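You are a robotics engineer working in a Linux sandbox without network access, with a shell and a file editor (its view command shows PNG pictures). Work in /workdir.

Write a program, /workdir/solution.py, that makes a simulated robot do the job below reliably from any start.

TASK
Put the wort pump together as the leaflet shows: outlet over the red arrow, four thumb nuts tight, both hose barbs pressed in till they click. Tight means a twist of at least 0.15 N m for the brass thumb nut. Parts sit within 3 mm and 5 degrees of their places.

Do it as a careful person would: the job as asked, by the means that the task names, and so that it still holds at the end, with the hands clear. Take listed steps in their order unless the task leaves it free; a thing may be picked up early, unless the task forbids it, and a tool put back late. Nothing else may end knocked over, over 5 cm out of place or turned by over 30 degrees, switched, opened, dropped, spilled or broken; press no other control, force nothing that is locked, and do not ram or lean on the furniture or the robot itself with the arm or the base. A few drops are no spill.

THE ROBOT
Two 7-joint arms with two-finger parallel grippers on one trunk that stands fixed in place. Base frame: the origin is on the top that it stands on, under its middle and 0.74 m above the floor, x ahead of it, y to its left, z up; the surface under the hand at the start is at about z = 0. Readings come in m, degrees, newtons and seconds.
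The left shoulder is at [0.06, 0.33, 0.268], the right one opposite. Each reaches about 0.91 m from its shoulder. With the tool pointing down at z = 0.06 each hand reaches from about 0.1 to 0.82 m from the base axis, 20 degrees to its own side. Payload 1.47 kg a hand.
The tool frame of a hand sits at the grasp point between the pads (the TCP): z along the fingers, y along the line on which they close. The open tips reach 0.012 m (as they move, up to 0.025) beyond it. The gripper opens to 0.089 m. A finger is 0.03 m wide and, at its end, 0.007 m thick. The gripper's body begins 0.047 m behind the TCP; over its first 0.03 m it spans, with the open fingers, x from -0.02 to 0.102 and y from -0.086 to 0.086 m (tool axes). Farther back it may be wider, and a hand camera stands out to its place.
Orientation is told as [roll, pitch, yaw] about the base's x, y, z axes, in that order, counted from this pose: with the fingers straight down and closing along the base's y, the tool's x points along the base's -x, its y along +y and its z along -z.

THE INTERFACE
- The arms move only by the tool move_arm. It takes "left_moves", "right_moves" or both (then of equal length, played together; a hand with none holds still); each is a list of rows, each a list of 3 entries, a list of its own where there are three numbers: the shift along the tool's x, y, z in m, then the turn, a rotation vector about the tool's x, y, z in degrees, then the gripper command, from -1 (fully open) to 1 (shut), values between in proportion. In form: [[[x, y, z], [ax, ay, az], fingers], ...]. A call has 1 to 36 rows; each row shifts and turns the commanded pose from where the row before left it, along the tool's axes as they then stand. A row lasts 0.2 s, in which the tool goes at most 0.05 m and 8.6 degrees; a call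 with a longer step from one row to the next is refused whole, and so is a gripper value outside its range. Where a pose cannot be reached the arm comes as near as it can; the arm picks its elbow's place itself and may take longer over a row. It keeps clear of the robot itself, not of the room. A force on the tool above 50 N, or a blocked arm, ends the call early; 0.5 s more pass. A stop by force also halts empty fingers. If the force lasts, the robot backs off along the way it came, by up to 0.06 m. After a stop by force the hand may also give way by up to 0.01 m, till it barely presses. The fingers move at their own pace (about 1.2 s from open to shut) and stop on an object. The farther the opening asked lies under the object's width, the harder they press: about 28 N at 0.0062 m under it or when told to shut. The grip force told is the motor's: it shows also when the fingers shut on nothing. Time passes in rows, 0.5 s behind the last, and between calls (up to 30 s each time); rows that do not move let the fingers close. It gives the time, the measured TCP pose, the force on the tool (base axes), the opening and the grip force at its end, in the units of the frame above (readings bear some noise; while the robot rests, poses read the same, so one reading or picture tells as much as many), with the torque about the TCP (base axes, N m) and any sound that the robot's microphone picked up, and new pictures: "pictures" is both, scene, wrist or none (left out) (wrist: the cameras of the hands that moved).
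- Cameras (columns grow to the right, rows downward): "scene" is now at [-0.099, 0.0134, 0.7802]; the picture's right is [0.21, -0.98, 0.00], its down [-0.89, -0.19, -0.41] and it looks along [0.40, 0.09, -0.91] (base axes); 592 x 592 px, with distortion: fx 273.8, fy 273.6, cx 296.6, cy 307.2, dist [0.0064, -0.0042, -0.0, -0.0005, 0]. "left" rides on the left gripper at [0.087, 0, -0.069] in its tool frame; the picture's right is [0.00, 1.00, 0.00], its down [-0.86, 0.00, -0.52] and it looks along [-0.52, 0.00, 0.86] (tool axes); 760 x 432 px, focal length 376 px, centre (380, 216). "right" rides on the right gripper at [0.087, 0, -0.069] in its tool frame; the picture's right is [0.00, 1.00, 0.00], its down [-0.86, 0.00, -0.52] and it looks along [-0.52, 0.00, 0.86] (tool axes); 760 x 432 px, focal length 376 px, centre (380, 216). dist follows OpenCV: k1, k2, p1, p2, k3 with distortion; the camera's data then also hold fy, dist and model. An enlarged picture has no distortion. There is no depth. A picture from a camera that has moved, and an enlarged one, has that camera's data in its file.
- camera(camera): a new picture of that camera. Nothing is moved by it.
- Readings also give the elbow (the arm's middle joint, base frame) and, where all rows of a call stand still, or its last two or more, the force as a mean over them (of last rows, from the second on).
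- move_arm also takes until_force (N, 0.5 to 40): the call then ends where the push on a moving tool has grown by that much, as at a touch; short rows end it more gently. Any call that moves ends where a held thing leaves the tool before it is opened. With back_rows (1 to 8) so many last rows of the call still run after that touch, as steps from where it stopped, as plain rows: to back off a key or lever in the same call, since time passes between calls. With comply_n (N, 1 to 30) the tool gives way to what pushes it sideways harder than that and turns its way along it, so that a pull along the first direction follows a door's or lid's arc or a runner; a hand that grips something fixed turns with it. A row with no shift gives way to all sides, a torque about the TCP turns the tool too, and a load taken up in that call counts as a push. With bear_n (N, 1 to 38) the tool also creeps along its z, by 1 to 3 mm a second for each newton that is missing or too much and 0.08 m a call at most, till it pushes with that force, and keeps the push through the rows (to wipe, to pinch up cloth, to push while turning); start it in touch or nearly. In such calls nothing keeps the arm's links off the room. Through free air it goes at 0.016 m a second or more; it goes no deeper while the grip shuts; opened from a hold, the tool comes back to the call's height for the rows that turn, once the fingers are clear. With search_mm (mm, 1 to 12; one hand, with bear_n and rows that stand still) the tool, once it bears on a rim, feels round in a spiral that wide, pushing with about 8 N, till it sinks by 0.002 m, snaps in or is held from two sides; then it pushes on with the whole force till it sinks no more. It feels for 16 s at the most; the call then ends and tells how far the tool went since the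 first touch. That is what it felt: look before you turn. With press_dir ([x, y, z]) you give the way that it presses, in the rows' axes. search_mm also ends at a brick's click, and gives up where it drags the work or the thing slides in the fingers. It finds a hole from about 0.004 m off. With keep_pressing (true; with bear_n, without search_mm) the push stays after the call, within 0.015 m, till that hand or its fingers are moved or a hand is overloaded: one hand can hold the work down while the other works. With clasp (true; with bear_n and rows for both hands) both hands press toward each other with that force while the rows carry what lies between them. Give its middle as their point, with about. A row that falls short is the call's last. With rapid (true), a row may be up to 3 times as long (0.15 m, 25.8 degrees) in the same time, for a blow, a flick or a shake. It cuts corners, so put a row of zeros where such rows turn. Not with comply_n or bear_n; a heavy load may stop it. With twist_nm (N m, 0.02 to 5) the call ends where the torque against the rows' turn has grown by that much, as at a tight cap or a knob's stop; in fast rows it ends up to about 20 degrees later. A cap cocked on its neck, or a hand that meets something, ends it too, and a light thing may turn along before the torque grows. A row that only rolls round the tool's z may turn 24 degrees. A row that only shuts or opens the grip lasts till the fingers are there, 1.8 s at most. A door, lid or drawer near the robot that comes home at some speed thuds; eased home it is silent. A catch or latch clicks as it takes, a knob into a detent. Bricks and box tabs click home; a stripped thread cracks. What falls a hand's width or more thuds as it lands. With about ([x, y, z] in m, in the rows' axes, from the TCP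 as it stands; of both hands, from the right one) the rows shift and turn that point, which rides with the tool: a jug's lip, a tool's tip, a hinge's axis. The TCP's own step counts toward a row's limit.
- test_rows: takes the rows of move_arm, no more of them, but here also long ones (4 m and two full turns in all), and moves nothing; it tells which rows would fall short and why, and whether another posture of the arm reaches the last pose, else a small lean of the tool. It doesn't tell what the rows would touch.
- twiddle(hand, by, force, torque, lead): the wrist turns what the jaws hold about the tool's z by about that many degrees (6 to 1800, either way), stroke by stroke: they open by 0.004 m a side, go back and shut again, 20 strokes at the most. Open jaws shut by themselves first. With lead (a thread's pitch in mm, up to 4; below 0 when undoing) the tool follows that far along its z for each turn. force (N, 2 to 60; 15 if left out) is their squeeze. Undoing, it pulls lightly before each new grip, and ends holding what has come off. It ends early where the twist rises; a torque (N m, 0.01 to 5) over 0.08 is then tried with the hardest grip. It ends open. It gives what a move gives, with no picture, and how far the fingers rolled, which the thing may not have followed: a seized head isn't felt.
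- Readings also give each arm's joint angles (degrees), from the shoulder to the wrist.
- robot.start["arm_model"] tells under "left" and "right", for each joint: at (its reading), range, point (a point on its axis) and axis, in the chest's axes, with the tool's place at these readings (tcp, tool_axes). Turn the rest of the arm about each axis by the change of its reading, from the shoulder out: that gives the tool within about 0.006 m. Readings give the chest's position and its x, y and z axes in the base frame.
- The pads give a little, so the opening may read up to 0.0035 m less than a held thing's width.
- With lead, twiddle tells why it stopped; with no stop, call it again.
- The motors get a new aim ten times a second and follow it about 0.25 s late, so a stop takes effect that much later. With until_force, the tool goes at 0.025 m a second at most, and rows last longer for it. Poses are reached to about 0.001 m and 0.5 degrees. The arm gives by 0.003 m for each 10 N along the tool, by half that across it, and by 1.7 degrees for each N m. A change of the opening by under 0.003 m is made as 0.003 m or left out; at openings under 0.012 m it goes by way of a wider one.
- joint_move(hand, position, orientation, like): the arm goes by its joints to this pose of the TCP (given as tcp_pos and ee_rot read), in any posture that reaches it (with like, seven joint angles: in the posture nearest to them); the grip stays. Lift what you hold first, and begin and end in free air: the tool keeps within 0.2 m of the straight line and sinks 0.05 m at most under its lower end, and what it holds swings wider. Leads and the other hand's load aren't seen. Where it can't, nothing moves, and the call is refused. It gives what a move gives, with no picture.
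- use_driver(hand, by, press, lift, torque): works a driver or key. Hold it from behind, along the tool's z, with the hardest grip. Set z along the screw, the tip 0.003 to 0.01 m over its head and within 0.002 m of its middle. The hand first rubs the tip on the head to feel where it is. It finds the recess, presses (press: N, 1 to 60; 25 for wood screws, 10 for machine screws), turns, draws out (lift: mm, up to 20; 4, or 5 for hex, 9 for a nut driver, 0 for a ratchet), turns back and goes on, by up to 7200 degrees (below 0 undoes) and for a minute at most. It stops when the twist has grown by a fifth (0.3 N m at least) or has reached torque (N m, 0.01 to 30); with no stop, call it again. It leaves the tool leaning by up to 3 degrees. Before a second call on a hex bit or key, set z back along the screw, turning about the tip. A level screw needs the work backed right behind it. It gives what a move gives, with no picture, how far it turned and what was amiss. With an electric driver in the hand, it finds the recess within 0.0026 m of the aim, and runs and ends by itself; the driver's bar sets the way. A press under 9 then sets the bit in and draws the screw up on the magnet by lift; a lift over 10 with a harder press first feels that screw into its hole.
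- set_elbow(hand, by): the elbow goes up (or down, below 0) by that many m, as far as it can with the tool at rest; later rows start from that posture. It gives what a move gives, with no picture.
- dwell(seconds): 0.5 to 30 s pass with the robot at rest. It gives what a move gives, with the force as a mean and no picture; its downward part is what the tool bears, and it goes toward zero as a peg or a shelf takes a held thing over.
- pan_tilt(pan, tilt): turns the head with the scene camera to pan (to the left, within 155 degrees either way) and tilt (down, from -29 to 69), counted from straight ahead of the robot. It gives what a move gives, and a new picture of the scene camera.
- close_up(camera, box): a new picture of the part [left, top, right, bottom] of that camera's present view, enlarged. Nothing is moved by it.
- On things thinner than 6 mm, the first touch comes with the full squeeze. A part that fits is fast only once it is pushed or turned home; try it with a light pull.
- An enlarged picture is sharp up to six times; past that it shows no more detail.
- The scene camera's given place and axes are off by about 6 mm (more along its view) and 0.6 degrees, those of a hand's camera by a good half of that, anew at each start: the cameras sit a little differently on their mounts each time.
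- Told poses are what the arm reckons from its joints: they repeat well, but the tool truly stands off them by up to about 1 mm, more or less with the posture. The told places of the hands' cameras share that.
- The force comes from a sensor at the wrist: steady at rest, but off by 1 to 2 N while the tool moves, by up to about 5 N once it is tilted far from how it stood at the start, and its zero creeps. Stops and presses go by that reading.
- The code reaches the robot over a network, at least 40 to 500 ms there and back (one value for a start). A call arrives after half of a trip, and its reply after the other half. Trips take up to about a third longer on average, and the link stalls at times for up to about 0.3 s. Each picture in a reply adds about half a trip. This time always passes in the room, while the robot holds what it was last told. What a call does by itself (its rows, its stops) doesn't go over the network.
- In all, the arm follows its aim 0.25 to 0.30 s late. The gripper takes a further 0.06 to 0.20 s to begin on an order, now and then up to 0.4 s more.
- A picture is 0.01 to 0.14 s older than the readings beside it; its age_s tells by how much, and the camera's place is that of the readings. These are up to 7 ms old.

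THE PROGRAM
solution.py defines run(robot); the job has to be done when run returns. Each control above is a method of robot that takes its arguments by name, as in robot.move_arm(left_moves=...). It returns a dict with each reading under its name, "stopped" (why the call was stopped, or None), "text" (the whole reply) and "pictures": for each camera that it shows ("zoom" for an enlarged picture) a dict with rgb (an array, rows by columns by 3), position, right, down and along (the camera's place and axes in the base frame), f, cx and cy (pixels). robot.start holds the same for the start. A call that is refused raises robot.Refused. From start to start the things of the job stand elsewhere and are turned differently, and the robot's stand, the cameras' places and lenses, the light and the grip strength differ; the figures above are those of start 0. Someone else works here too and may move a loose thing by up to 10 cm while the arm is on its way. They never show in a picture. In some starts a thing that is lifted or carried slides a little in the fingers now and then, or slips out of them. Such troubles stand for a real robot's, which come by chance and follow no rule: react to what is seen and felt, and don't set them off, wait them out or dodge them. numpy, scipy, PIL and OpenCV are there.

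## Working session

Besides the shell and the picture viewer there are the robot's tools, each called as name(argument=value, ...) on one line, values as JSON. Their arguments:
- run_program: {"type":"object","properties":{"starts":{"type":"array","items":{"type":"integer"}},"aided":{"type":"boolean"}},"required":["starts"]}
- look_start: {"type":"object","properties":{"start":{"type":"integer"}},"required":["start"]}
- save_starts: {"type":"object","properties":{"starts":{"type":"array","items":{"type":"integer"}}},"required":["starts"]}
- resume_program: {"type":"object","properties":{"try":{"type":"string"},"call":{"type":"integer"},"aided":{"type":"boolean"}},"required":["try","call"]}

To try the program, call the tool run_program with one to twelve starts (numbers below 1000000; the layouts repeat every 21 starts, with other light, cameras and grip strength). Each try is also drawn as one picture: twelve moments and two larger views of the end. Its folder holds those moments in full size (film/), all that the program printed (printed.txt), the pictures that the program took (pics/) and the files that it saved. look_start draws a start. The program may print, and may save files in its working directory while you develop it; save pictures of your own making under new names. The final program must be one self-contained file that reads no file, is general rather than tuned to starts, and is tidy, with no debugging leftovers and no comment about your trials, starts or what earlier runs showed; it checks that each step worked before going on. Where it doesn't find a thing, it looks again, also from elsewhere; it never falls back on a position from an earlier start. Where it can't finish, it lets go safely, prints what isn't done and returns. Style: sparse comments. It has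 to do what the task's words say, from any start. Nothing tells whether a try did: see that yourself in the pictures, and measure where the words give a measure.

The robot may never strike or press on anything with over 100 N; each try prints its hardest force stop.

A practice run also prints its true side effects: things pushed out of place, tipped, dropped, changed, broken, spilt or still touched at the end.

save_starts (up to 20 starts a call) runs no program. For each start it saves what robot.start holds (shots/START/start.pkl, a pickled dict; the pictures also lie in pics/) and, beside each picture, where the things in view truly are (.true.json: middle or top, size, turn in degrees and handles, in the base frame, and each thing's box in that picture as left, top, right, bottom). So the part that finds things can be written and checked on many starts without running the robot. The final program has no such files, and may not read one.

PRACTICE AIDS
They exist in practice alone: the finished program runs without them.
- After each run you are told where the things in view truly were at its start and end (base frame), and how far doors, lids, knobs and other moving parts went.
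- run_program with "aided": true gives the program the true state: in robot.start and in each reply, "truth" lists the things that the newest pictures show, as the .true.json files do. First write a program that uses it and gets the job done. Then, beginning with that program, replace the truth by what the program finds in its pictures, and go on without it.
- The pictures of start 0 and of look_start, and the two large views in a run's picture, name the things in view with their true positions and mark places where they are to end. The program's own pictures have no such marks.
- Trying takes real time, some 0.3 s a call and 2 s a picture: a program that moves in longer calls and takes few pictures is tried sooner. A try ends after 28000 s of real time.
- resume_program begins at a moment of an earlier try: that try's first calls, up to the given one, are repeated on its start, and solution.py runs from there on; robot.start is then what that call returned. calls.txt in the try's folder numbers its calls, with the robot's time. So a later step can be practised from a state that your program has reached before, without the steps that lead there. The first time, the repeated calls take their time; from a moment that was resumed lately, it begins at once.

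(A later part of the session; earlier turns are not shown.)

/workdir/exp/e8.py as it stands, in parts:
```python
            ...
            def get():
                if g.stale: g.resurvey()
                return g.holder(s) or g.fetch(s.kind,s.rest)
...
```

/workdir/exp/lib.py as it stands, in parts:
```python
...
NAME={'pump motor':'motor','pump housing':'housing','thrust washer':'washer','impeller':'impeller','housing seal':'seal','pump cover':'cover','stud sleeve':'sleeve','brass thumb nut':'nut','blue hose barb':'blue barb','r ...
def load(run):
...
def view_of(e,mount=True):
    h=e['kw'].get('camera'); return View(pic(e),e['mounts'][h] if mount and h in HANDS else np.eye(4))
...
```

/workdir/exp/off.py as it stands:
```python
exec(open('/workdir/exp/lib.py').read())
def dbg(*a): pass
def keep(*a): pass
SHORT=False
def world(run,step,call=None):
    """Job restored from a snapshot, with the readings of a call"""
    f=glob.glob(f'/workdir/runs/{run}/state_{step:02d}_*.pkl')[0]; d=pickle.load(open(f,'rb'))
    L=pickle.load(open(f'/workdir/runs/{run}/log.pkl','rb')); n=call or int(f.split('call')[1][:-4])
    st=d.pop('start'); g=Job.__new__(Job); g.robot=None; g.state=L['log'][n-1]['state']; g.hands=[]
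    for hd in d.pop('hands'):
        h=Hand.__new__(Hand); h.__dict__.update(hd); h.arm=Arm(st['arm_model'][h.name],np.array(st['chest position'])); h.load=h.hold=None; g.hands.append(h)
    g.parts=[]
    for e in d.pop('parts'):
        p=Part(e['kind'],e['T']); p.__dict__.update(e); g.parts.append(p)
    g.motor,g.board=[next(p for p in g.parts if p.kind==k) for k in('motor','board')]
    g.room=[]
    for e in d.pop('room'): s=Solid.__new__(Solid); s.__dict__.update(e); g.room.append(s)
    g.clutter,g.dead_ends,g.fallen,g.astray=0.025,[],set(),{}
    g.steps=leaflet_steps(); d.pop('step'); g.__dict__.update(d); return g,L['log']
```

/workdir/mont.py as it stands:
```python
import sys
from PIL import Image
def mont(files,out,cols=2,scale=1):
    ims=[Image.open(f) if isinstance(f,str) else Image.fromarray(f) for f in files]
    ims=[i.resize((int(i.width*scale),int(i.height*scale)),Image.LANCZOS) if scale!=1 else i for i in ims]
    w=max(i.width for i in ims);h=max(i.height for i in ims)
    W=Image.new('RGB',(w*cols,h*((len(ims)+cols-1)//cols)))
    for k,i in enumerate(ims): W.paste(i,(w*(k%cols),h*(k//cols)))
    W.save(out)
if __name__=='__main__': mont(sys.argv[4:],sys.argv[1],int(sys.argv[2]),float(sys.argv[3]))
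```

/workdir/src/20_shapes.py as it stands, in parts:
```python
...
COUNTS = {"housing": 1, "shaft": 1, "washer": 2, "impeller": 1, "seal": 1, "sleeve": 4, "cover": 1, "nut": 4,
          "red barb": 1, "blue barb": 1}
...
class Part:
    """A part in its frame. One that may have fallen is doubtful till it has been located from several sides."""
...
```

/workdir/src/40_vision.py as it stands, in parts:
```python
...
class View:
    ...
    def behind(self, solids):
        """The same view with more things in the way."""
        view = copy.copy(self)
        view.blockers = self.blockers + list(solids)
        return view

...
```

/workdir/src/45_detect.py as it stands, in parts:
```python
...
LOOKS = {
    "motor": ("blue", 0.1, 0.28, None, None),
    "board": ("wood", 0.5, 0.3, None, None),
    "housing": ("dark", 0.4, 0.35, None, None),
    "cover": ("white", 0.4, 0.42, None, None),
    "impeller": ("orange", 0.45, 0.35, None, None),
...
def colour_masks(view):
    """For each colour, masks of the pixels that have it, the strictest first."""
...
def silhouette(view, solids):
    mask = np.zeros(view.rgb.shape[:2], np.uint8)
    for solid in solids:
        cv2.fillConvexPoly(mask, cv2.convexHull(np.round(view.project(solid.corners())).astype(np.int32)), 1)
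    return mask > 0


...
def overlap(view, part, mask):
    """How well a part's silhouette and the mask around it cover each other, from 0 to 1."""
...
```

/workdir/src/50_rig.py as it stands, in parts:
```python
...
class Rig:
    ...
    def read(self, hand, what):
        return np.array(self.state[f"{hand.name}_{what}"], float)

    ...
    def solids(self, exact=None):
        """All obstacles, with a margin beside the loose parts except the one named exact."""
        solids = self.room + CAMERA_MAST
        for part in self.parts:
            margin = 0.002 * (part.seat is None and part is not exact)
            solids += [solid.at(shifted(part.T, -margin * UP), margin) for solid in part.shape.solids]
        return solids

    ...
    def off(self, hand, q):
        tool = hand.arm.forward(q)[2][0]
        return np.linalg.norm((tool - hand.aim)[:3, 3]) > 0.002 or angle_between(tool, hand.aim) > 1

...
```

```bash
cd /workdir; python - <<'EOF'
import glob,re
for f in sorted(glob.glob('runs/0[12][0-9]_start*/out.txt')+glob.glob('runs/030_start*/out.txt')+glob.glob('runs/031_start*/out.txt')):
    L=open(f).read().split('\n')
    for i,l in enumerate(L):
        if 'SETBACK' in l and 'has left' in l:
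            prev=[x for x in L[max(0,i-9):i] if re.match(r'\s+\d+ (move|joint)',x)]
            # last two with width
            o=[]
            for x in prev[-3:]:
                m=re.match(r'\s+\d+ (\w+) \w t([\d.]+) r\d+ \[([^\]]+)\].* w ([\d.]+)',x)
                if m: o.append(f"{m[1][0]} t{m[2]} z{float(m[3].split(',')[2]):.2f} w{float(m[4])*1000:.0f}")
            print(f.split('/')[1][:3],f.split('start')[1].split('/')[0],l.split('the ')[1].split(' has')[0],'|'.join(o))
EOF
```

```text
024 105 washer m t150.0 z0.08 w21|m t151.4 z0.13 w21|j t153.1 z0.19 w0
024 106 nut m t428.8 z0.03 w23|m t430.0 z0.05 w23|m t430.5 z0.05 w0
024 112 housing m t45.3 z0.07 w58|m t46.7 z0.12 w58|j t48.4 z0.21 w33
024 112 impeller m t232.6 z0.03 w40|m t233.9 z0.05 w40|m t235.3 z0.10 w34
024 113 seal m t344.0 z0.13 w8|j t345.7 z0.26 w7|j t346.8 z0.26 w0
024 114 seal m t189.8 z0.06 w9|m t191.0 z0.08 w0|m t191.6 z0.09 w0
024 115 housing m t68.5 z0.07 w58|m t69.9 z0.12 w58|j t71.8 z0.21 w28
024 117 washer m t190.7 z0.08 w21|m t192.0 z0.13 w21|j t193.7 z0.20 w0
028 112 seal m t294.3 z0.05 w8|m t295.9 z0.10 w8|m t297.8 z0.17 w0
029 120 nut m t694.5 z0.20 w22|j t695.9 z0.20 w22|m t698.1 z0.22 w0
029 120 nut m t867.9 z0.05 w32|m t868.9 z0.05 w32|m t870.6 z0.10 w32
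029 121 impeller m t191.3 z0.05 w39|m t192.9 z0.10 w39|m t195.5 z0.15 w22
029 122 impeller m t177.0 z0.05 w40|m t178.6 z0.10 w40|m t180.2 z0.14 w0
029 122 sleeve m t444.3 z0.19 w14|j t445.6 z0.19 w14|m t447.1 z0.20 w0
029 122 nut m t568.3 z0.05 w32|m t569.4 z0.05 w32|m t571.0 z0.10 w32
029 123 housing m t64.7 z0.17 w58|m t66.5 z0.22 w58|m t68.3 z0.24 w0
029 123 cover m t764.0 z0.25 w24|j t765.0 z0.25 w24|m t766.3 z0.26 w0
030 106 nut m t493.3 z0.03 w23|m t494.6 z0.05 w23|m t495.9 z0.10 w0
030 114 sleeve m t352.1 z0.05 w14|m t353.4 z0.10 w14|m t355.2 z0.14 w0
030 114 nut m t680.6 z0.10 w23|j t681.7 z0.46 w19|m t684.0 z0.22 w0
030 115 seal m t273.2 z0.14 w0|m t275.9 z0.14 w6|m t279.8 z0.21 w6
030 120 housing m t59.7 z0.05 w58|m t61.3 z0.07 w58|m t63.2 z0.12 w9
030 120 nut m t786.5 z0.05 w22|m t788.2 z0.10 w22|m t790.0 z0.13 w0
030 120 nut m t832.0 z0.05 w22|m t833.6 z0.10 w22|m t836.0 z0.14 w0
030 121 sleeve m t366.1 z0.03 w14|m t367.6 z0.05 w14|m t369.2 z0.10 w13
030 121 sleeve m t545.4 z0.05 w14|m t547.0 z0.10 w14|m t548.7 z0.16 w0
030 121 nut m t931.0 z0.05 w23|m t932.6 z0.10 w23|m t934.1 z0.12 w0
030 123 sleeve m t342.4 z0.05 w14|m t343.9 z0.10 w14|m t345.7 z0.17 w0
030 123 nut m t1147.8 z0.05 w32|m t1148.7 z0.05 w32|m t1150.2 z0.10 w32
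031 126 impeller m t333.0 z0.03 w39|m t334.8 z0.05 w39|m t336.5 z0.10 w28
031 126 impeller m t394.8 z0.05 w50|m t395.9 z0.05 w50|m t397.7 z0.09 w50
031 126 impeller m t765.1 z0.05 w50|m t766.2 z0.05 w50|m t768.8 z0.10 w50
```

```bash
cd /workdir; for r in 132 134 136 137; do echo "== $r"; grep -n "=== step\|SETBACK\|^DROP\|^located\|^plan\|RECOV\|^room\|FAILED\|^NUDGE" runs/031_start$r/out.txt | cut -c1-100 | awk -v r=$r 'r==132 && NR>42 {next} {print}'; done
```

```text
== 132
38:NUDGE red barb [ 0.316 -0.017  0.011] [0.023 0.039 0.   ]
55:located red barb 0.63 0.79 [ 0.32   -0.0038  0.0117] 90 -113
56:=== step 0 cover real 211
57:plan cover [0.501 0.342 0.014] 0 left lean 0 merit 1.29 False
73:plan cover [0.501 0.342 0.014] 0 left lean 0 merit 1.46 False
88:DROP cover [0.21  0.163 0.223] 0
107:located cover 0.15 0.26 [ 0.4495 -0.0123  0.0332] 6 28
121:located cover 0.1 0.21 [0.2336 0.1834 0.0328] 18 20
143:located cover 0.7 0.86 [0.2096 0.1643 0.1014] 0 -30
144:plan cover [0.21  0.164 0.101] 0 right lean 0 merit 1.52 False
174:SETBACK the right arm refused a move: it found no way there; nothing moved 
183:SETBACK the right arm refused a move: it found no way there; nothing moved 
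191:SETBACK the right arm refused a move: it found no way there; nothing moved 
198:SETBACK the right arm refused a move: it found no way there; nothing moved 
209:RECOVERED ('cover', 664)
210:=== step 1 impeller real 976
211:plan impeller [0.269 0.043 0.011] 0 right lean 0 merit 1.46 False
231:DROP impeller [0.281 0.075 0.262] 0
248:located impeller 0.61 0.64 [0.4139 0.1395 0.0174] 57 17
249:plan impeller [0.414 0.14  0.017] 57 left lean 25 merit 1.0 False
271:RECOVERED ('impeller', 167)
272:=== step 2 washer real 1285
273:plan washer [ 0.103 -0.137  0.038] 0 left lean 0 merit 1.27 False
288:DROP washer [0.229 0.068 0.233] 0
304:located washer 0.74 0.72 [0.2325 0.0602 0.002 ] 1 123
305:plan washer [0.232 0.06  0.002] 0 right lean 0 merit 1.24 False
325:RECOVERED ('washer', 141)
326:=== step 3 nut real 1504
327:plan nut [-0.028 -0.185  0.008] 0 left lean 0 merit 1.32 False
337:SETBACK the left arm refused a move: it found no way there; nothing moved 
338:plan nut [-0.028 -0.185  0.008] 0 left lean 0 merit 1.39 False
339:SETBACK no free way for the right arm 
340:plan nut [-0.028 -0.185  0.008] 0 left lean 0 merit 1.48 False
341:SETBACK no free way for the right arm 
342:plan nut [-0.028 -0.185  0.008] 0 left lean 0 merit 1.58 False
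343:SETBACK no free way for the right arm 
344:plan nut [-0.028 -0.185  0.008] 0 left lean 0 merit 1.52 False
345:SETBACK no free way for the right arm 
346:plan nut [-0.028 -0.185  0.008] 0 left lean 0 merit 1.65 False
347:SETBACK no free way for the right arm 
348:plan nut [ 0.174 -0.291  0.008] 0 left lean 25 merit 1.75 False
349:SETBACK no free way for the right arm 
== 134
33:NUDGE red barb [0.271 0.    0.011] [-0.029  0.034  0.   ]
53:located red barb 0.66 0.84 [0.2598 0.0127 0.0116] 90 31
54:=== step 0 red barb real 224
55:plan red barb [0.26  0.013 0.011] 90 left lean 90 merit 0.8 False
74:DROP red barb [0.418 0.059 0.209] 90
103:located red barb 0.55 0.74 [ 0.4026 -0.0809  0.0114] 90 -121
104:room red barb right [0.02892544 0.034472   0.        ]
124:located red barb 0.56 0.8 [ 0.4107 -0.0729  0.0114] 90 -138
125:room red barb right [0.02892544 0.034472   0.        ]
149:located red barb 0.55 0.71 [ 0.4333 -0.0496  0.0113] 90 -145
150:SETBACK no way to take the red barb 
163:located red barb 0.55 0.62 [ 0.4332 -0.0497  0.0114] 90 -146
164:SETBACK no way to take the red barb 
176:located red barb 0.53 0.65 [ 0.4333 -0.0496  0.0113] 90 -145
177:SETBACK no way to take the red barb 
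188:located red barb 0.55 0.61 [ 0.4336 -0.0498  0.011 ] 90 -146
189:SETBACK no way to take the red barb 
201:located red barb 0.52 0.66 [ 0.4335 -0.0496  0.0114] 90 -146
202:SETBACK no way to take the red barb 
215:located red barb 0.54 0.64 [ 0.4334 -0.0496  0.0115] 90 -146
216:SETBACK no way to take the red barb 
229:located red barb 0.53 0.66 [ 0.4335 -0.0496  0.0115] 90 -146
230:SETBACK no way to take the red barb 
231:FAILED Traceback (most recent call last):
247:=== step 1 housing real 3230
248:plan housing [0.505 0.214 0.025] 0 right lean 0 merit 1.48 False
264:DROP housing [0.434 0.184 0.202] 0
280:located housing 0.7 0.79 [0.4322 0.2209 0.0297] 22 -64
281:plan housing [0.432 0.221 0.03 ] 22 right lean 0 merit 1.5 False
303:    g.persist(g.put_aside,hand); res.append((s.kind,round(_tm.time()-t))); dbg('RECOVERED',res[-
== 136
33:=== step 0 nut real 119
34:plan nut [0.412 0.027 0.008] 0 right lean 0 merit 1.59 False
48:DROP nut [0.396 0.033 0.12 ] 0
63:located nut 0.75 0.63 [0.3951 0.0331 0.0082] 3 1
64:plan nut [0.395 0.033 0.008] 0 right lean 0 merit 1.65 False
82:RECOVERED ('nut', 105)
83:=== step 1 housing real 274
84:plan housing [0.634 0.215 0.025] 0 left lean 0 merit 1.35 False
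99:plan housing [0.634 0.215 0.025] 0 left lean 0 merit 1.52 False
112:DROP housing [0.47  0.078 0.201] 0
126:located housing 0.77 0.82 [0.5324 0.1683 0.0246] 0 -167
127:plan housing [0.532 0.168 0.025] 0 left lean 0 merit 1.54 False
150:RECOVERED ('housing', 289)
151:=== step 2 impeller real 641
152:plan impeller [0.064 0.102 0.012] 0 right lean 12 merit 1.25 False
168:DROP impeller [0.21  0.063 0.262] 12
183:located impeller 0.65 0.74 [0.2112 0.0635 0.0984] 0 56
184:plan impeller [0.211 0.064 0.098] 0 left lean 0 merit 1.54 False
208:RECOVERED ('impeller', 251)
209:=== step 3 sleeve real 979
210:plan sleeve [ 0.386 -0.017  0.009] 0 right lean 0 merit 1.52 False
225:DROP sleeve [0.275 0.038 0.198] 0
243:located sleeve 0.42 0.3 [0.2425 0.0284 0.0092] 49 63
247:SETBACK no free way for the left arm 
263:located sleeve 0.16 0.15 [0.2985 0.0914 0.1257] 82 170
274:located sleeve 0.19 0.16 [0.2183 0.0595 0.0909] 82 176
283:located sleeve 0.35 0.37 [0.4946 0.1536 0.0571] 42 86
284:plan sleeve [0.495 0.154 0.057] 42 left lean 12 merit 1.32 False
298:SETBACK the jaws did not close on the sleeve 
306:located sleeve 0.18 0.28 [0.5016 0.1448 0.0488] 41 85
317:located sleeve 0.48 0.39 [0.5454 0.1615 0.0495] 57 -31
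318:plan sleeve [0.545 0.162 0.05 ] 57 left lean 55 merit 0.77 False
331:SETBACK the jaws did not close on the sleeve 
338:located sleeve 0.34 0.53 [0.5373 0.1599 0.0421] 81 42
339:plan sleeve [0.542 0.163 0.05 ] 57 left lean 55 merit 0.29 False
345:SETBACK the sleeve lies otherwise than it seemed 
346:plan sleeve [0.538 0.16  0.05 ] 57 right lean 42 merit 0.58 True
361:SETBACK the jaws did not close on the sleeve 
373:located sleeve 0.32 0.42 [0.5322 0.1667 0.0429] 92 109
374:plan sleeve [0.54  0.158 0.05 ] 57 left lean 66 merit 0.58 True
380:SETBACK the sleeve lies otherwise than it seemed 
381:plan sleeve [0.533 0.169 0.05 ] 57 right lean 30 merit 0.89 False
389:SETBACK the sleeve lies otherwise than it seemed 
390:FAILED Traceback (most recent call last):
406:=== step 4 cover real 2151
407:plan cover [0.42  0.297 0.014] 0 left lean 0 merit 1.54 False
423:DROP cover [0.288 0.132 0.29 ] 0
440:located cover 0.64 0.68 [0.3954 0.2434 0.0335] 0 -152
441:plan cover [0.395 0.243 0.033] 0 left lean 0 merit 1.57 False
454:SETBACK the jaws did not close on the cover 
461:located cover 0.75 0.77 [0.3955 0.2435 0.0335] 0 -56
462:plan cover [0.396 0.243 0.034] 0 left lean 0 merit 1.58 False
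475:SETBACK the jaws did not close on the cover 
482:located cover 0.75 0.77 [0.3954 0.2435 0.0334] 0 -130
483:plan cover [0.395 0.244 0.033] 0 left lean 0 merit 1.7 False
496:SETBACK the jaws did not close on the cover 
503:located cover 0.74 0.73 [0.3955 0.2434 0.0334] 0 -79
504:plan cover [0.395 0.243 0.033] 0 left lean 0 merit 1.76 False
517:SETBACK the jaws did not close on the cover 
524:located cover 0.74 0.77 [0.3953 0.2435 0.0333] 0 -48
525:plan cover [0.395 0.243 0.033] 0 left lean 0 merit 1.71 False
538:SETBACK the jaws did not close on the cover 
545:located cover 0.71 0.75 [0.3953 0.2434 0.0335] 0 -110
546:plan cover [0.395 0.243 0.034] 0 left lean 0 merit 1.73 False
559:SETBACK the jaws did not close on the cover 
566:located cover 0.74 0.76 [0.3955 0.2435 0.0333] 0 -70
567:plan cover [0.395 0.243 0.033] 0 left lean 0 merit 1.83 False
580:SETBACK the jaws did not close on the cover 
581:FAILED Traceback (most recent call last):
600:=== step 5 seal real 2920
601:plan seal [ 0.176 -0.075  0.039] 0 right lean 0 merit 1.57 False
616:DROP seal [0.265 0.105 0.208] 0
630:located seal 0.43 0.34 [0.2528 0.0892 0.0761] 39 55
631:SETBACK no way to take the seal 
641:located seal 0.96 0.94 [0.2566 0.0937 0.0904] 0 -29
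642:plan seal [0.257 0.094 0.09 ] 0 left lean 0 merit 1.61 False
661:RECOVERED ('seal', 197)
== 137
35:=== step 0 washer real 114
36:plan washer [ 0.055 -0.136  0.038] 0 left lean 12 merit 1.09 False
50:plan washer [ 0.093 -0.176  0.038] 0 left lean 12 merit 1.27 False
65:DROP washer [0.278 0.069 0.216] 12
85:located washer 0.85 0.81 [0.2629 0.0756 0.0912] 1 146
86:plan washer [0.263 0.076 0.091] 1 right lean 0 merit 1.34 False
107:RECOVERED ('washer', 110)
108:=== step 1 nut real 318
109:plan nut [0.233 0.242 0.008] 0 right lean 0 merit 1.63 False
124:DROP nut [0.275 0.045 0.231] 0
139:located nut 0.63 0.6 [0.2744 0.0447 0.0959] 2 -106
140:plan nut [0.274 0.045 0.096] 2 left lean 0 merit 1.65 False
154:SETBACK the nut does not come free 
164:located nut 0.15 0.28 [0.2701 0.0495 0.109 ] 44 -130
176:located nut 0.72 0.63 [0.2749 0.0446 0.1342] 3 -45
177:plan nut [0.275 0.045 0.134] 3 left lean 0 merit 1.7 False
198:RECOVERED ('nut', 379)
199:=== step 2 cover real 746
200:plan cover [0.69  0.285 0.014] 0 left lean 0 merit 1.56 False
215:DROP cover [0.465 0.114 0.267] 0
230:located cover 0.83 0.82 [0.4682 0.115  0.0237] 15 -7
231:plan cover [0.468 0.115 0.024] 15 left lean 0 merit 1.58 False
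258:RECOVERED ('cover', 234)
259:=== step 3 red barb real 1040
260:plan red barb [ 0.233 -0.258  0.011] 90 left lean 90 merit -0.18 True
262:SETBACK no free way for the left arm 
263:plan red barb [ 0.233 -0.258  0.011] 90 left lean 90 merit -0.31 True
290:plan red barb [0.437 0.135 0.011] 90 right lean 35 merit 1.52 False
298:SETBACK the sleeve lies otherwise than it seemed 
309:located red barb 0.64 0.72 [0.4173 0.1182 0.0122] 90 156
310:plan red barb [0.417 0.118 0.011] 90 right lean 75 merit 1.06 False
325:DROP red barb [0.265 0.112 0.219] 75
342:located red barb 0.56 0.71 [0.0724 0.0457 0.0116] 90 -34
343:plan red barb [0.072 0.046 0.011] 90 right lean 90 merit -0.55 True
375:plan red barb [0.384 0.188 0.011] 90 left lean 35 merit 1.37 False
397:RECOVERED ('red barb', 315)
398:=== step 4 impeller real 1831
399:plan impeller [0.313 0.232 0.012] 0 right lean 0 merit 1.47 False
415:DROP impeller [0.348 0.113 0.23 ] 0
431:located impeller 0.8 0.73 [0.3606 0.1623 0.0114] 177 69
432:plan impeller [0.361 0.162 0.012] 180 left lean 120 merit -0.44 True
474:located impeller 0.7 0.69 [0.2051 0.1855 0.0117] 0 134
475:plan impeller [0.205 0.186 0.012] 0 right lean 0 merit 1.49 False
490:SETBACK no free way for the right arm 
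506:RECOVERED ('impeller', 665)
507:=== step 5 housing real 2574
508:plan housing [0.429 0.423 0.025] 0 left lean 0 merit 1.48 False
528:DROP housing [0.316 0.129 0.271] 0
544:located housing 0.41 0.45 [0.3979 0.2149 0.0216] 3 -146
567:located housing 0.43 0.48 [0.3981 0.2151 0.0214] 3 -143
578:located housing 0.16 0.28 [0.2425 0.086  0.0298] 31 -151
588:located housing 0.39 0.46 [0.398  0.2152 0.0215] 3 -140
596:located housing 0.37 0.44 [0.398  0.2148 0.0219] 3 -148
611:located housing 0.11 0.19 [0.3125 0.1368 0.0788] 27 31
```

```bash
cd /workdir; ls runs/031_start127/ov | awk -F_ '$1>=395 && $1<=415' | tr '\n' ' '; sed -n 490,498p runs/031_start127/out.txt | cut -c1-170; ls runs/031_start128/ov | awk -F_ '$1>=118 && $1<=135' | tr '\n' ' '; sed -n 143,150p runs/031_start128/out.txt | cut -c1-150;  ls runs/031_start136/ov | awk -F_ '$1>=185 && $1<=235' | tr '\n' ' '; sed -n 226,243p runs/031_start136/out.txt | cut -c1-150
```

```text
404_locate0.jpg 404_locate1.jpg 404_locate2.jpg 410_measure.jpg plan sleeve [0.345 0.085 0.007] 90 right lean 90 merit 0.42 True
   389 joint l t881.0 r2337 [0.3914, 0.2038, 0.2873] [-0.5, 27.9, -80.4] F [0.2, 0.2, 0.4] w 0.0224 0.1  
   390 joint l t882.8 r2342 [0.2616, 0.3299, 0.4554] [0.1, -0.2, -59.9] F [0.2, -0.1, -0.1] w 0.0224 0.1  
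   391 joint r t885.1 r2346 [0.3468, 0.0852, 0.0974] [0.2, -10.0, 172.2] F [0.1, 0.6, 0.2] w 0.0339 0.0  
   392 camera {'camera': 'right'} 
   393 move_ r t889.6 r2362 [0.3468, 0.0852, 0.0974] [0.0, -9.9, 172.1] F [-0.1, 0.5, 0.3] w 0.028 0.0  right joints allow a turn about the tool's z of: [130.0, -270.0]
   394 close_up {'camera': 'right', 'box': [281, 124, 468, 231]} 
measure sleeve 0.0 0.0 [0.3443 0.0762 0.007 ] 82.4
SETBACK the sleeve does not look as it should 
120_locate0.jpg 120_locate1.jpg 120_locate2.jpg 126_locate0.jpg 126_locate1.jpg 126_locate2.jpg 130_measure.jpg    114 joint l t224.1 r536 [0.4297, 0.4245, 0.1129] [0.1, -14.9, 74.9] F [0.7, -1.2, -0.8] w 0.0319 0.0  
   115 close_up {'camera': 'left', 'box': [76, 55, 667, 391]} 
   116 joint l t225.9 r540 [0.4217, 0.4916, 0.0894] [-0.8, -1.5, 139.4] F [-0.5, -0.9, -0.4] w 0.0319 0.0  
   117 joint l t227.5 r543 [0.4893, 0.4586, 0.1141] [0.1, -14.8, 165.0] F [0.1, -0.8, -0.6] w 0.0319 0.0  
   118 close_up {'camera': 'left', 'box': [78, 56, 665, 389]} 
   119 joint l t231.4 r554 [0.4238, 0.4816, 0.1229] [0.0, -0.1, -30.0] F [0.0, -0.7, -0.1] w 0.0319 0.1  
   120 close_up {'camera': 'left', 'box': [77, 54, 666, 389]} 
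located cover 0.61 0.4 [0.4454 0.4684 0.0083] 2 79
194_locate0.jpg 194_locate1.jpg 194_locate2.jpg 210_locate0.jpg 210_locate1.jpg 210_locate2.jpg 219_locate0.jpg 219_locate1.jpg 219_locate2.jpg 226_locate0.jpg 226_locate1.jpg 226_locate2.jpg 231_measure.jpg    180 move_ r t371.4 r1036 [0.2753, 0.0379, 0.1979] [-0.1, 0.3, -66.7] F [0.2, 0.1, -0.1] w 0.0223 0.1  right joints allow a turn about the tool's z 
   181 dwell {'seconds': 1.0} 
   182 dwell {'seconds': 0.5} 
dropped: the sleeve has left the right hand
   183 joint r t376.6 r1046 [0.2018, -0.1878, 0.4553] [0.0, 0.3, -79.7] F [0.3, 0.2, -0.1] w 0.0223 0.0  
   184 joint r t398.2 r1142 [0.3014, -0.0581, 0.185] [-0.1, 50.2, -75.2] F [0.1, 2.2, -0.1] w 0.0223 0.0  
   185 camera {'camera': 'right'} 
trace sleeve [0.244 0.027 0.012]
   186 joint r t404.3 r1162 [0.2623, -0.0406, 0.0983] [0.3, 50.1, -74.9] F [0.2, 2.2, 0.2] w 0.0223 0.0  
   187 close_up {'camera': 'right', 'box': [251, 151, 503, 294]} 
   188 joint r t406.0 r1167 [0.2891, -0.0263, 0.171] [0.7, 50.0, -74.8] F [-0.3, 2.0, -0.5] w 0.0223 0.0  
   189 joint r t407.8 r1172 [0.2296, -0.042, 0.1117] [2.6, 14.8, -31.2] F [0.2, 0.2, 0.3] w 0.0223 0.0  
   190 joint r t409.7 r1176 [0.1976, 0.0149, 0.1119] [-0.2, -15.0, 15.1] F [0.8, 0.1, 0.1] w 0.0223 0.2  
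   191 close_up {'camera': 'right', 'box': [251, 150, 503, 294]} 
   192 joint r t411.2 r1180 [0.1766, 0.0013, 0.1475] [0.0, -14.9, 15.0] F [0.7, 0.0, 0.4] w 0.0223 0.1  
   193 joint r t416.4 r1190 [0.2572, -0.0194, 0.1116] [0.1, -15.1, 104.9] F [-0.1, 0.7, 0.0] w 0.0223 0.0  
   194 close_up {'camera': 'right', 'box': [251, 150, 504, 293]} 
located sleeve 0.42 0.3 [0.2425 0.0284 0.0092] 49 63
```

```bash
cd /workdir; ls runs/031_start127/ov | grep measure | tail -8 | head -2; python - <<'EOF'
from mont import mont
import glob
mont(['runs/031_start127/ov/394_measure.jpg','runs/031_start127/ov/410_measure.jpg','runs/031_start128/ov/120_locate0.jpg','runs/031_start128/ov/120_locate2.jpg','runs/031_start136/ov/194_locate0.jpg','runs/031_start136/ov/194_locate2.jpg','runs/031_start136/ov/226_locate0.jpg',sorted(glob.glob('runs/031_start137/ov/*locate0.jpg'))[-3]],'/tmp/m.png',2,0.75)
EOF
```

```text
394_measure.jpg
410_measure.jpg
```

View /tmp/m.png

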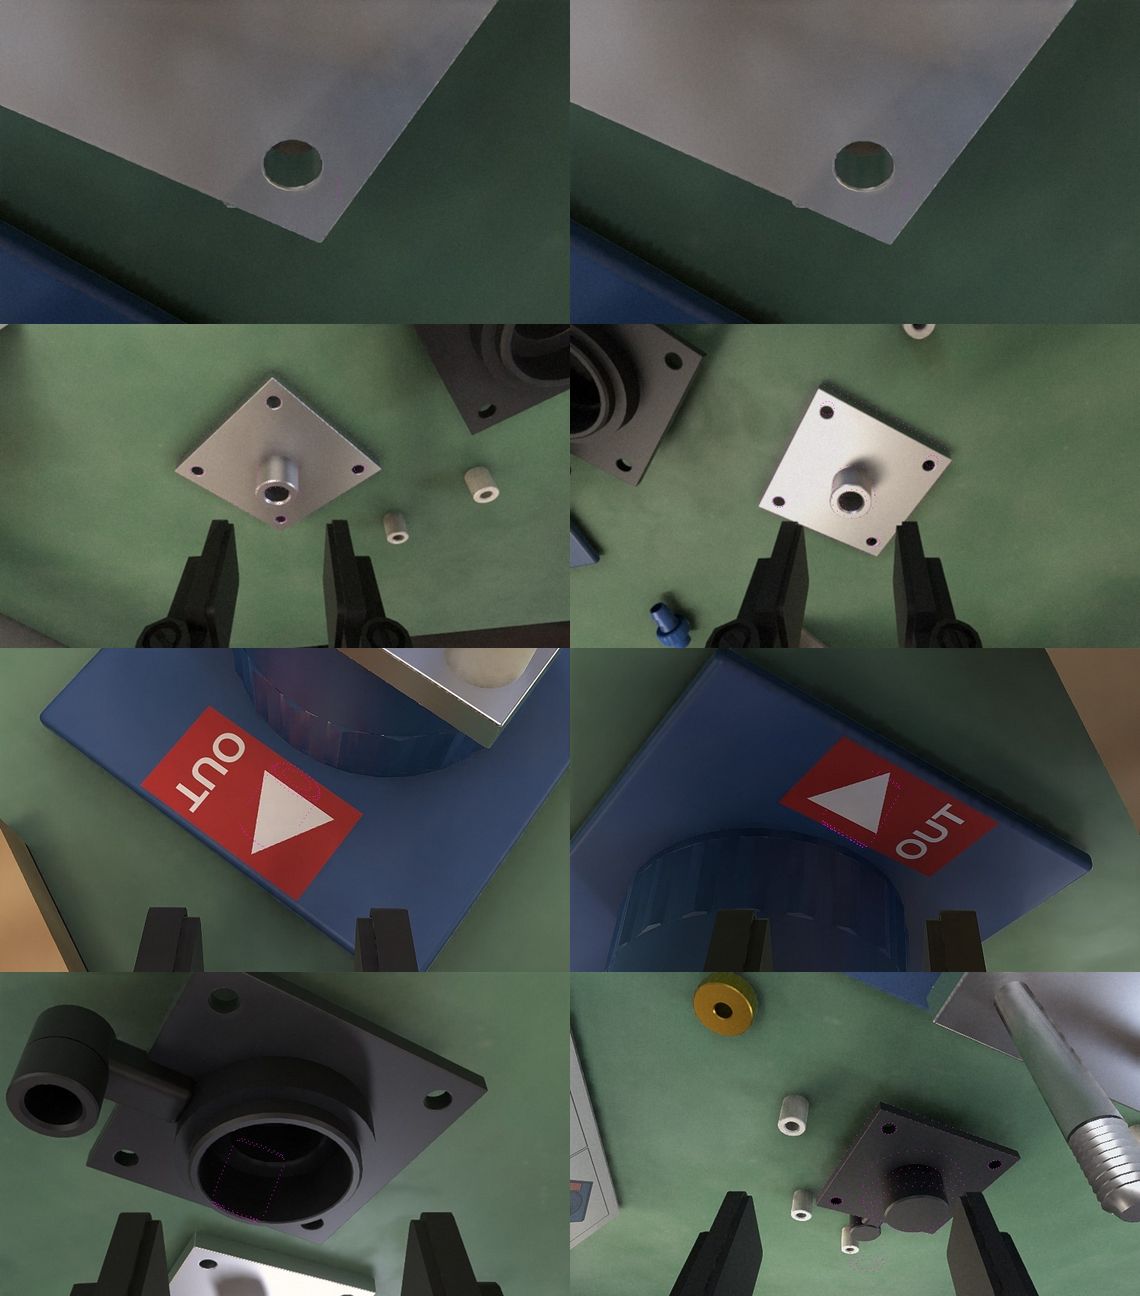

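```bash
cd /workdir; cat > /tmp/ls.py <<'EOF'
exec(open('/workdir/exp/off.py').read())
import re
rows=[]
for d in sorted(glob.glob('/workdir/runs/03[01]_start*')+glob.glob('/workdir/runs/029_start*')):
    run=os.path.basename(d)
    try: L=load(run)['log']
    except Exception as e: print(run,'skip',e); continue
    lines=[l for l in open(d+'/out.txt') if l.startswith('located')]
    ev=[(i,e) for i,e in enumerate(L) if any(f['tag']=='locate0' for f in e.get('fits',[]))]
    if len(ev)!=len(lines): print(run,'mismatch',len(ev),len(lines)); continue
    for (i,e),l in zip(ev,lines):
        m=re.match(r'located (.+?) ([\d.]+) ([\d.]+) \[',l); kind=m[1]
        fits=[f for f in e['fits'] if f['tag'].startswith('locate')]
        pe=[x for x in L[:i+1] if x.get('pics') and x['control']=='close_up'][-len(fits):]
        part=Part(kind,fits[0]['T']); covers=[]; 
        for x,f in zip(pe,fits):
            v=view_of(x); bl=[]
            for name,dd in f['blockers']:
                o=(Solid if name=='Solid' else Balls).__new__(Solid if name=='Solid' else Balls); o.__dict__.update(dd); bl.append(o)
            v=v.behind(bl); mask=colour_masks(v)[LOOKS[kind][0]]
            ins=silhouette(v,part.solids())
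            covers.append((overlap(v,part,mask[0]), mask[-1][ins].mean() if ins.any() else 0))
        tr=[t for x in pe for t in x['truth'] or [] if NAME.get(t['name'])==kind]
        dist=min([np.linalg.norm(np.array(t['centre'])-part.middle) for t in tr],default=9)
        rows.append((run,i+1,kind,float(m[2]),float(m[3]),*np.mean(covers,0),dist,part.bottom))
pickle.dump(rows,open('/tmp/ls.pkl','wb'))
for kind in COUNTS:
    real=[r for r in rows if r[2]==kind and r[7]<0.0045]; fake=[r for r in rows if r[2]==kind and r[7]>=0.0045 and r[3]>0.33 and r[4]>0.28]
    print(kind,len(real),'REAL worst',[tuple(float(round(x,2)) for x in r[3:7]) for r in sorted(real,key=lambda r:r[3])[:3]],'min share/cov/col',[float(round(min([r[k] for r in real],default=0),2)) for k in (4,5,6)])
    for r in fake[:9]: print('     fake',r[0][-3:],r[1],*[round(float(x),2) for x in r[3:7]],round(r[7]*1000),round(r[8]*1000))
EOF
timeout 570 python /tmp/ls.py
```

```text
housing 0 REAL worst [] min share/cov/col [0.0, 0.0, 0.0]
     fake 118 46 0.65 0.62 0.93 0.94 15 -1
     fake 120 52 0.73 0.84 0.84 0.91 14 0
     fake 123 62 0.75 0.77 0.89 0.96 14 0
     fake 113 38 0.77 0.79 0.89 0.89 14 -1
     fake 120 62 0.61 0.79 0.93 0.95 14 0
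     fake 126 476 0.72 0.58 0.87 0.87 14 -1
     fake 126 500 0.72 0.61 0.88 0.91 15 -1
     fake 127 212 0.68 0.73 0.89 0.95 14 0
     fake 129 90 0.52 0.38 0.74 0.89 11 82
shaft 2 REAL worst [(0.71, 0.68, 0.8, 0.03), (0.83, 0.88, 0.95, 0.82)] min share/cov/col [0.68, 0.8, 0.03]
washer 5 REAL worst [(0.74, 0.72, 0.91, 0.95), (0.76, 0.69, 0.91, 0.95), (0.84, 0.75, 0.96, 0.83)] min share/cov/col [0.69, 0.89, 0.83]
     fake 126 264 0.44 0.37 0.12 0.11 101 100
impeller 23 REAL worst [(0.3, 0.39, 0.88, 0.85), (0.45, 0.39, 0.68, 0.75), (0.61, 0.64, 0.72, 0.94)] min share/cov/col [0.39, 0.68, 0.75]
seal 4 REAL worst [(0.9, 0.91, 0.6, 0.36), (0.94, 0.91, 0.98, 0.39), (0.95, 0.76, 0.97, 0.34)] min share/cov/col [0.76, 0.6, 0.34]
     fake 136 475 0.43 0.34 0.51 0.26 16 56
sleeve 16 REAL worst [(0.64, 0.57, 0.89, 0.63), (0.64, 0.66, 0.89, 0.58), (0.64, 0.65, 0.88, 0.56)] min share/cov/col [0.55, 0.15, 0.08]
     fake 136 194 0.42 0.3 0.48 0.52 94 -2
     fake 136 226 0.35 0.37 0.01 0.0 181 46
     fake 136 254 0.48 0.39 0.09 0.0 189 39
     fake 136 271 0.34 0.53 0.07 0.0 189 34
cover 9 REAL worst [(0.7, 0.86, 0.76, 0.47), (0.76, 0.62, 0.87, 0.77), (0.76, 0.78, 0.8, 0.73)] min share/cov/col [0.62, 0.76, 0.47]
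     fake 127 60 0.64 0.52 0.84 0.89 20 19
     fake 127 79 0.75 0.73 0.86 0.89 20 20
     fake 127 98 0.75 0.69 0.9 0.9 20 20
     fake 127 119 0.75 0.72 0.85 0.89 20 20
     fake 127 136 0.66 0.57 0.89 0.89 20 19
     fake 127 158 0.75 0.72 0.84 0.9 20 20
     fake 127 178 0.72 0.76 0.9 0.93 21 20
     fake 128 120 0.61 0.4 0.88 0.6 6 -8
     fake 128 126 0.36 0.41 0.13 0.0 150 12
nut 64 REAL worst [(0.32, 0.0, 0.5, 0.6), (0.54, 0.68, 0.94, 0.98), (0.62, 0.74, 0.95, 0.97)] min share/cov/col [0.0, 0.0, 0.0]
     fake 114 504 0.38 0.42 0.0 0.38 253 -4
red barb 2 REAL worst [(0.56, 0.71, 0.93, 0.96), (0.72, 0.82, 0.93, 0.96)] min share/cov/col [0.71, 0.93, 0.96]
     fake 115 525 0.59 0.64 0.91 0.92 9000 1
     fake 115 535 0.57 0.7 0.9 0.9 9000 1
     fake 115 547 0.51 0.57 0.86 0.9 9000 0
     fake 115 557 0.57 0.72 0.89 0.91 9000 1
     fake 115 566 0.56 0.63 0.88 0.89 9000 1
     fake 115 577 0.56 0.56 0.89 0.92 9000 0
     fake 115 587 0.6 0.64 0.88 0.91 9000 0
     fake 115 598 0.52 0.55 0.88 0.9 9000 0
     fake 115 609 0.55 0.57 0.89 0.92 9000 0
blue barb 10 REAL worst [(0.55, 0.81, 0.89, 0.78), (0.55, 0.78, 0.88, 0.79), (0.56, 0.76, 0.88, 0.8)] min share/cov/col [0.56, 0.87, 0.78]
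```

```bash
cd /workdir; cat src/40_vision.py | sed -n 1,175p
```

```text
# ---------------------------------------------------------------- pictures

BENCH_GREEN = np.array([-0.21, -0.22], np.float32)


class View:
    """A picture with its camera, and the things that are known to stand in its way."""

    def __init__(self, picture, mount=np.eye(4), blockers=()):
        self.blockers = list(blockers)
        self.rgb = np.ascontiguousarray(picture["rgb"][..., :3])
        u, _, vt = np.linalg.svd(np.stack([picture[k] for k in ("right", "down", "along")], 1))
        self.T = frame(u @ vt, picture["position"]) @ mount
        self.eye = self.T[:3, 3]
        self.f = float(picture["f"])
        self.centre = np.array([picture["cx"], picture["cy"]], float) - 0.5
        self.size = np.array(self.rgb.shape[1::-1])
        self.smooth = cv2.GaussianBlur(np.log(self.rgb.astype(np.float32) + 25), (0, 0), 0.9)
        self.grain = float(np.median(np.linalg.norm(np.diff(self.smooth[::4], axis=1), axis=2)))
        self.fields = {}

    def behind(self, solids):
        """The same view with more things in the way."""
        view = copy.copy(self)
        view.blockers = self.blockers + list(solids)
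        return view

    def project(self, points):
        q = (np.asarray(points) - self.eye) @ self.T[:3, :3]
        return self.centre + self.f * q[..., :2] / np.maximum(q[..., 2:], 1e-3)

    def rays(self, pixels):
        q = (np.asarray(pixels, float) - self.centre) / self.f
        return unit(np.concatenate([q, np.ones_like(q[..., :1])], -1) @ self.T[:3, :3].T)

    def hit(self, pixels, z):
        """Where the rays through these pixels meet the level plane at height z."""
        rays = self.rays(pixels)
        return self.eye + rays * (z - self.eye[2]) / np.minimum(rays[..., 2:], -1e-3)

    def contains(self, pixels, border=3):
        return ((pixels >= border) & (pixels < self.size - 1 - border)).all(-1)

    def scale(self, point):
        """Pixels per metre at this point."""
        return self.f / max((point - self.eye) @ self.T[:3, 2], 0.02)

    def shows(self, points, border=3):
        return self.contains(self.project(points), border) & ~hidden(self.blockers, self.eye, points)

    def outline(self, shape, T):
        """A shape's edge points that show, their pixels and normals, and what share of its edges they are."""
        points, tangents = shape.edges(apply(inverse(T), self.eye))
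        shown = self.shows(apply(T, points))
        points, tangents = points[shown], tangents[shown]
        pixels = self.project(apply(T, points))
        along = unit(self.project(apply(T, points + 1e-4 * tangents)) - pixels)
        return points, pixels, along[:, ::-1] * (1, -1), float(shown.mean())

    def nearest_edges(self, pixels, normals, radius):
        """The likeliest edge along each normal, with a weight from 0 to 1."""
        t = np.arange(-radius - 1, radius + 1.01, 0.5)
        grid = (pixels[:, None] + t[:, None] * normals[:, None]).astype(np.float32)
        strip = cv2.remap(self.smooth, grid[..., 0], grid[..., 1], cv2.INTER_CUBIC, borderMode=cv2.BORDER_REPLICATE)
        slope = np.linalg.norm(strip[:, 2:] - strip[:, :-2], axis=2)
        before, middle, after, t = slope[:, :-2], slope[:, 1:-1], slope[:, 2:], t[2:-2]
        peaks = (middle >= before) & (middle >= after)
        best = np.arange(len(pixels)), np.argmax(peaks * np.sqrt(middle) * np.exp(-(t / radius) ** 2), 1)
        a, b, c = before[best], middle[best], after[best]
        offset = t[best[1]] + 0.25 * np.clip((a - c) / (a - 2 * b + c - 1e-9), -2, 2)
        weight = np.clip((b - 1.5 * self.grain - 0.008) / 0.05, 0, 1) * peaks[best] * self.contains(pixels)
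        return pixels + offset[:, None] * normals, weight

    def field(self, step):
        """Edge strength times the doubled edge angle, as complex numbers, at one pixel for each step."""
        if step not in self.fields:
            small = cv2.resize(self.smooth, None, fx=1 / step, fy=1 / step, interpolation=cv2.INTER_AREA)
            gradient = cv2.Sobel(small, -1, 1, 0, scale=1 / 8) + 1j * cv2.Sobel(small, -1, 0, 1, scale=1 / 8)
            doubled = (gradient ** 2).sum(2)
            doubled /= np.abs(doubled) + (0.035 + 1.5 * self.grain) ** 2
            self.fields[step] = doubled.astype(np.complex64)
        return self.fields[step]


def align(view, shape, T, reach, plane=UP):
    """Slide the shape by up to reach within a plane to where its edges match best: (match, frame)."""
    middle = apply(T, shape.middle)
    scale = view.scale(middle)
    step = int(np.clip(round(scale * max(shape.radius / 40, 0.0005)), 1, 8))
    _, pixels, normals, shown = view.outline(shape, T)
    if len(pixels) < 15 or shown < 0.15:
        return 0.0, T
    r = int(reach * scale / step) + 1
    field = np.pad(view.field(step), r + 1)
    cells = np.round((pixels + 0.5) / step - 0.5).astype(int) + 1
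    total = np.zeros((2 * r + 1, 2 * r + 1), np.complex64)
    for (u, v), n in zip(cells, ((normals @ (1, -1j)) ** 2).astype(np.complex64)):
        total += n * field[v:v + 2 * r + 1, u:u + 2 * r + 1]
    v, u = np.unravel_index(np.argmax(total.real), total.shape)
    ray = view.rays(view.project(middle) + step * np.array([u - r, v - r]))
    moved = view.eye + ray * ((middle - view.eye) @ plane) / (ray @ plane)
    return float(total.real[v, u] / len(cells) * np.sqrt(shown)), shifted(T, moved - middle)


def adjust(shape, views, place, spread, radii, start=0):
    """Parameters x, of the given spread, for which the frames place(x) lay the shape on the views' edges.

    Also gives the share of the shape's edges that were found."""
    spread = np.asarray(spread, float)
    free = np.flatnonzero(spread)
    x, share = np.zeros(len(spread)) + start, 0.0
    slack = max(1.1, 0.00033 * views[0].scale(place(x)[0][:3, 3]))
    for radius in np.maximum(radii, 1.8 * slack):
        matches = []
        for view, T in zip(views, place(x)):
            points, pixels, normals, _ = view.outline(shape, T)
            if len(points) < 12:
                return x, 0.0
            matches.append((points, normals, *view.nearest_edges(pixels, normals, radius)))
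        weight = np.concatenate([m[3] for m in matches])

        def misses(y):
            return np.concatenate([((view.project(apply(T, points)) - hits) * normals).sum(1)
                                   for view, T, (points, normals, hits, _) in zip(views, place(y), matches)])

        miss = misses(x)
        J = np.stack([(misses(x + 0.01 * spread * (np.arange(len(x)) == i)) - miss) * 100 for i in free], 1)
        step = np.zeros(len(free))
        for softness in (2, 1.4, 1, 1):
            w = weight / (1 + ((miss + J @ step) / (softness * max(0.6, radius / 4))) ** 2) / 4
            step = np.linalg.solve(J.T @ (w[:, None] * J) + np.eye(len(free)),
                                   -J.T @ (w * miss) - x[free] / spread[free])
        x[free] += step * spread[free]
        share = float(np.mean(weight * (np.abs(miss + J @ step) < slack)))
    return x, share


def nudged(T, x, axes=np.eye(3), pivot=(0, 0, 0)):
    """The frame shifted by x[:3] and turned by x[3:] degrees about its pivot, both along the given axes."""
    R = Rotation.from_rotvec(np.radians(axes @ x[3:6])).as_matrix()
    about = apply(T, pivot)
    return frame(R @ T[:3, :3], about + R @ (T[:3, 3] - about) + axes @ x[:3])


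def fit(view, shape, T, spread, axes=np.eye(3), reach=0.0015):
    """Refine a frame on one view: (share of edges found, frame)."""
    pivot = shape.middle
    first = max(3.0, reach * view.scale(T[:3, 3]))
    radii = [first, first] + [max(2.5, first / k) for k in (1.6, 2.5, 4)] + [2]
    x, share = adjust(shape, [view], lambda y: [nudged(T, y, axes, pivot)], spread, radii)
    return share, nudged(T, x, axes, pivot)


def chroma(rgb):
    """Red and blue against green, as logarithms, with the camera's colour cast taken out by the bench's green."""
    logs = np.log(cv2.GaussianBlur(rgb.astype(np.float32), (0, 0), 1.0) + 6)
    colour = logs[..., ::2] - logs[..., 1:2]
    sample, bench = colour[::4, ::4].reshape(-1, 2), BENCH_GREEN
    for window in (0.15, 0.1, 0.07):
        near = sample[np.linalg.norm(sample - bench, axis=1) < window]
        if len(near) > 200:
            bench = np.median(near, 0)
    return colour - bench + BENCH_GREEN


def greenness(rgb):
    colour = chroma(rgb)
    return (colour.sum(2) < 0.6 * BENCH_GREEN.sum()) & (colour.max(2) < -0.06)


def from_above(views, cell=0.005, extent=1.2):
    """Table points on a grid, and for each whether a view shows green there (1), something else (0) or nothing."""
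    ticks = np.arange(-extent, extent, cell)
```

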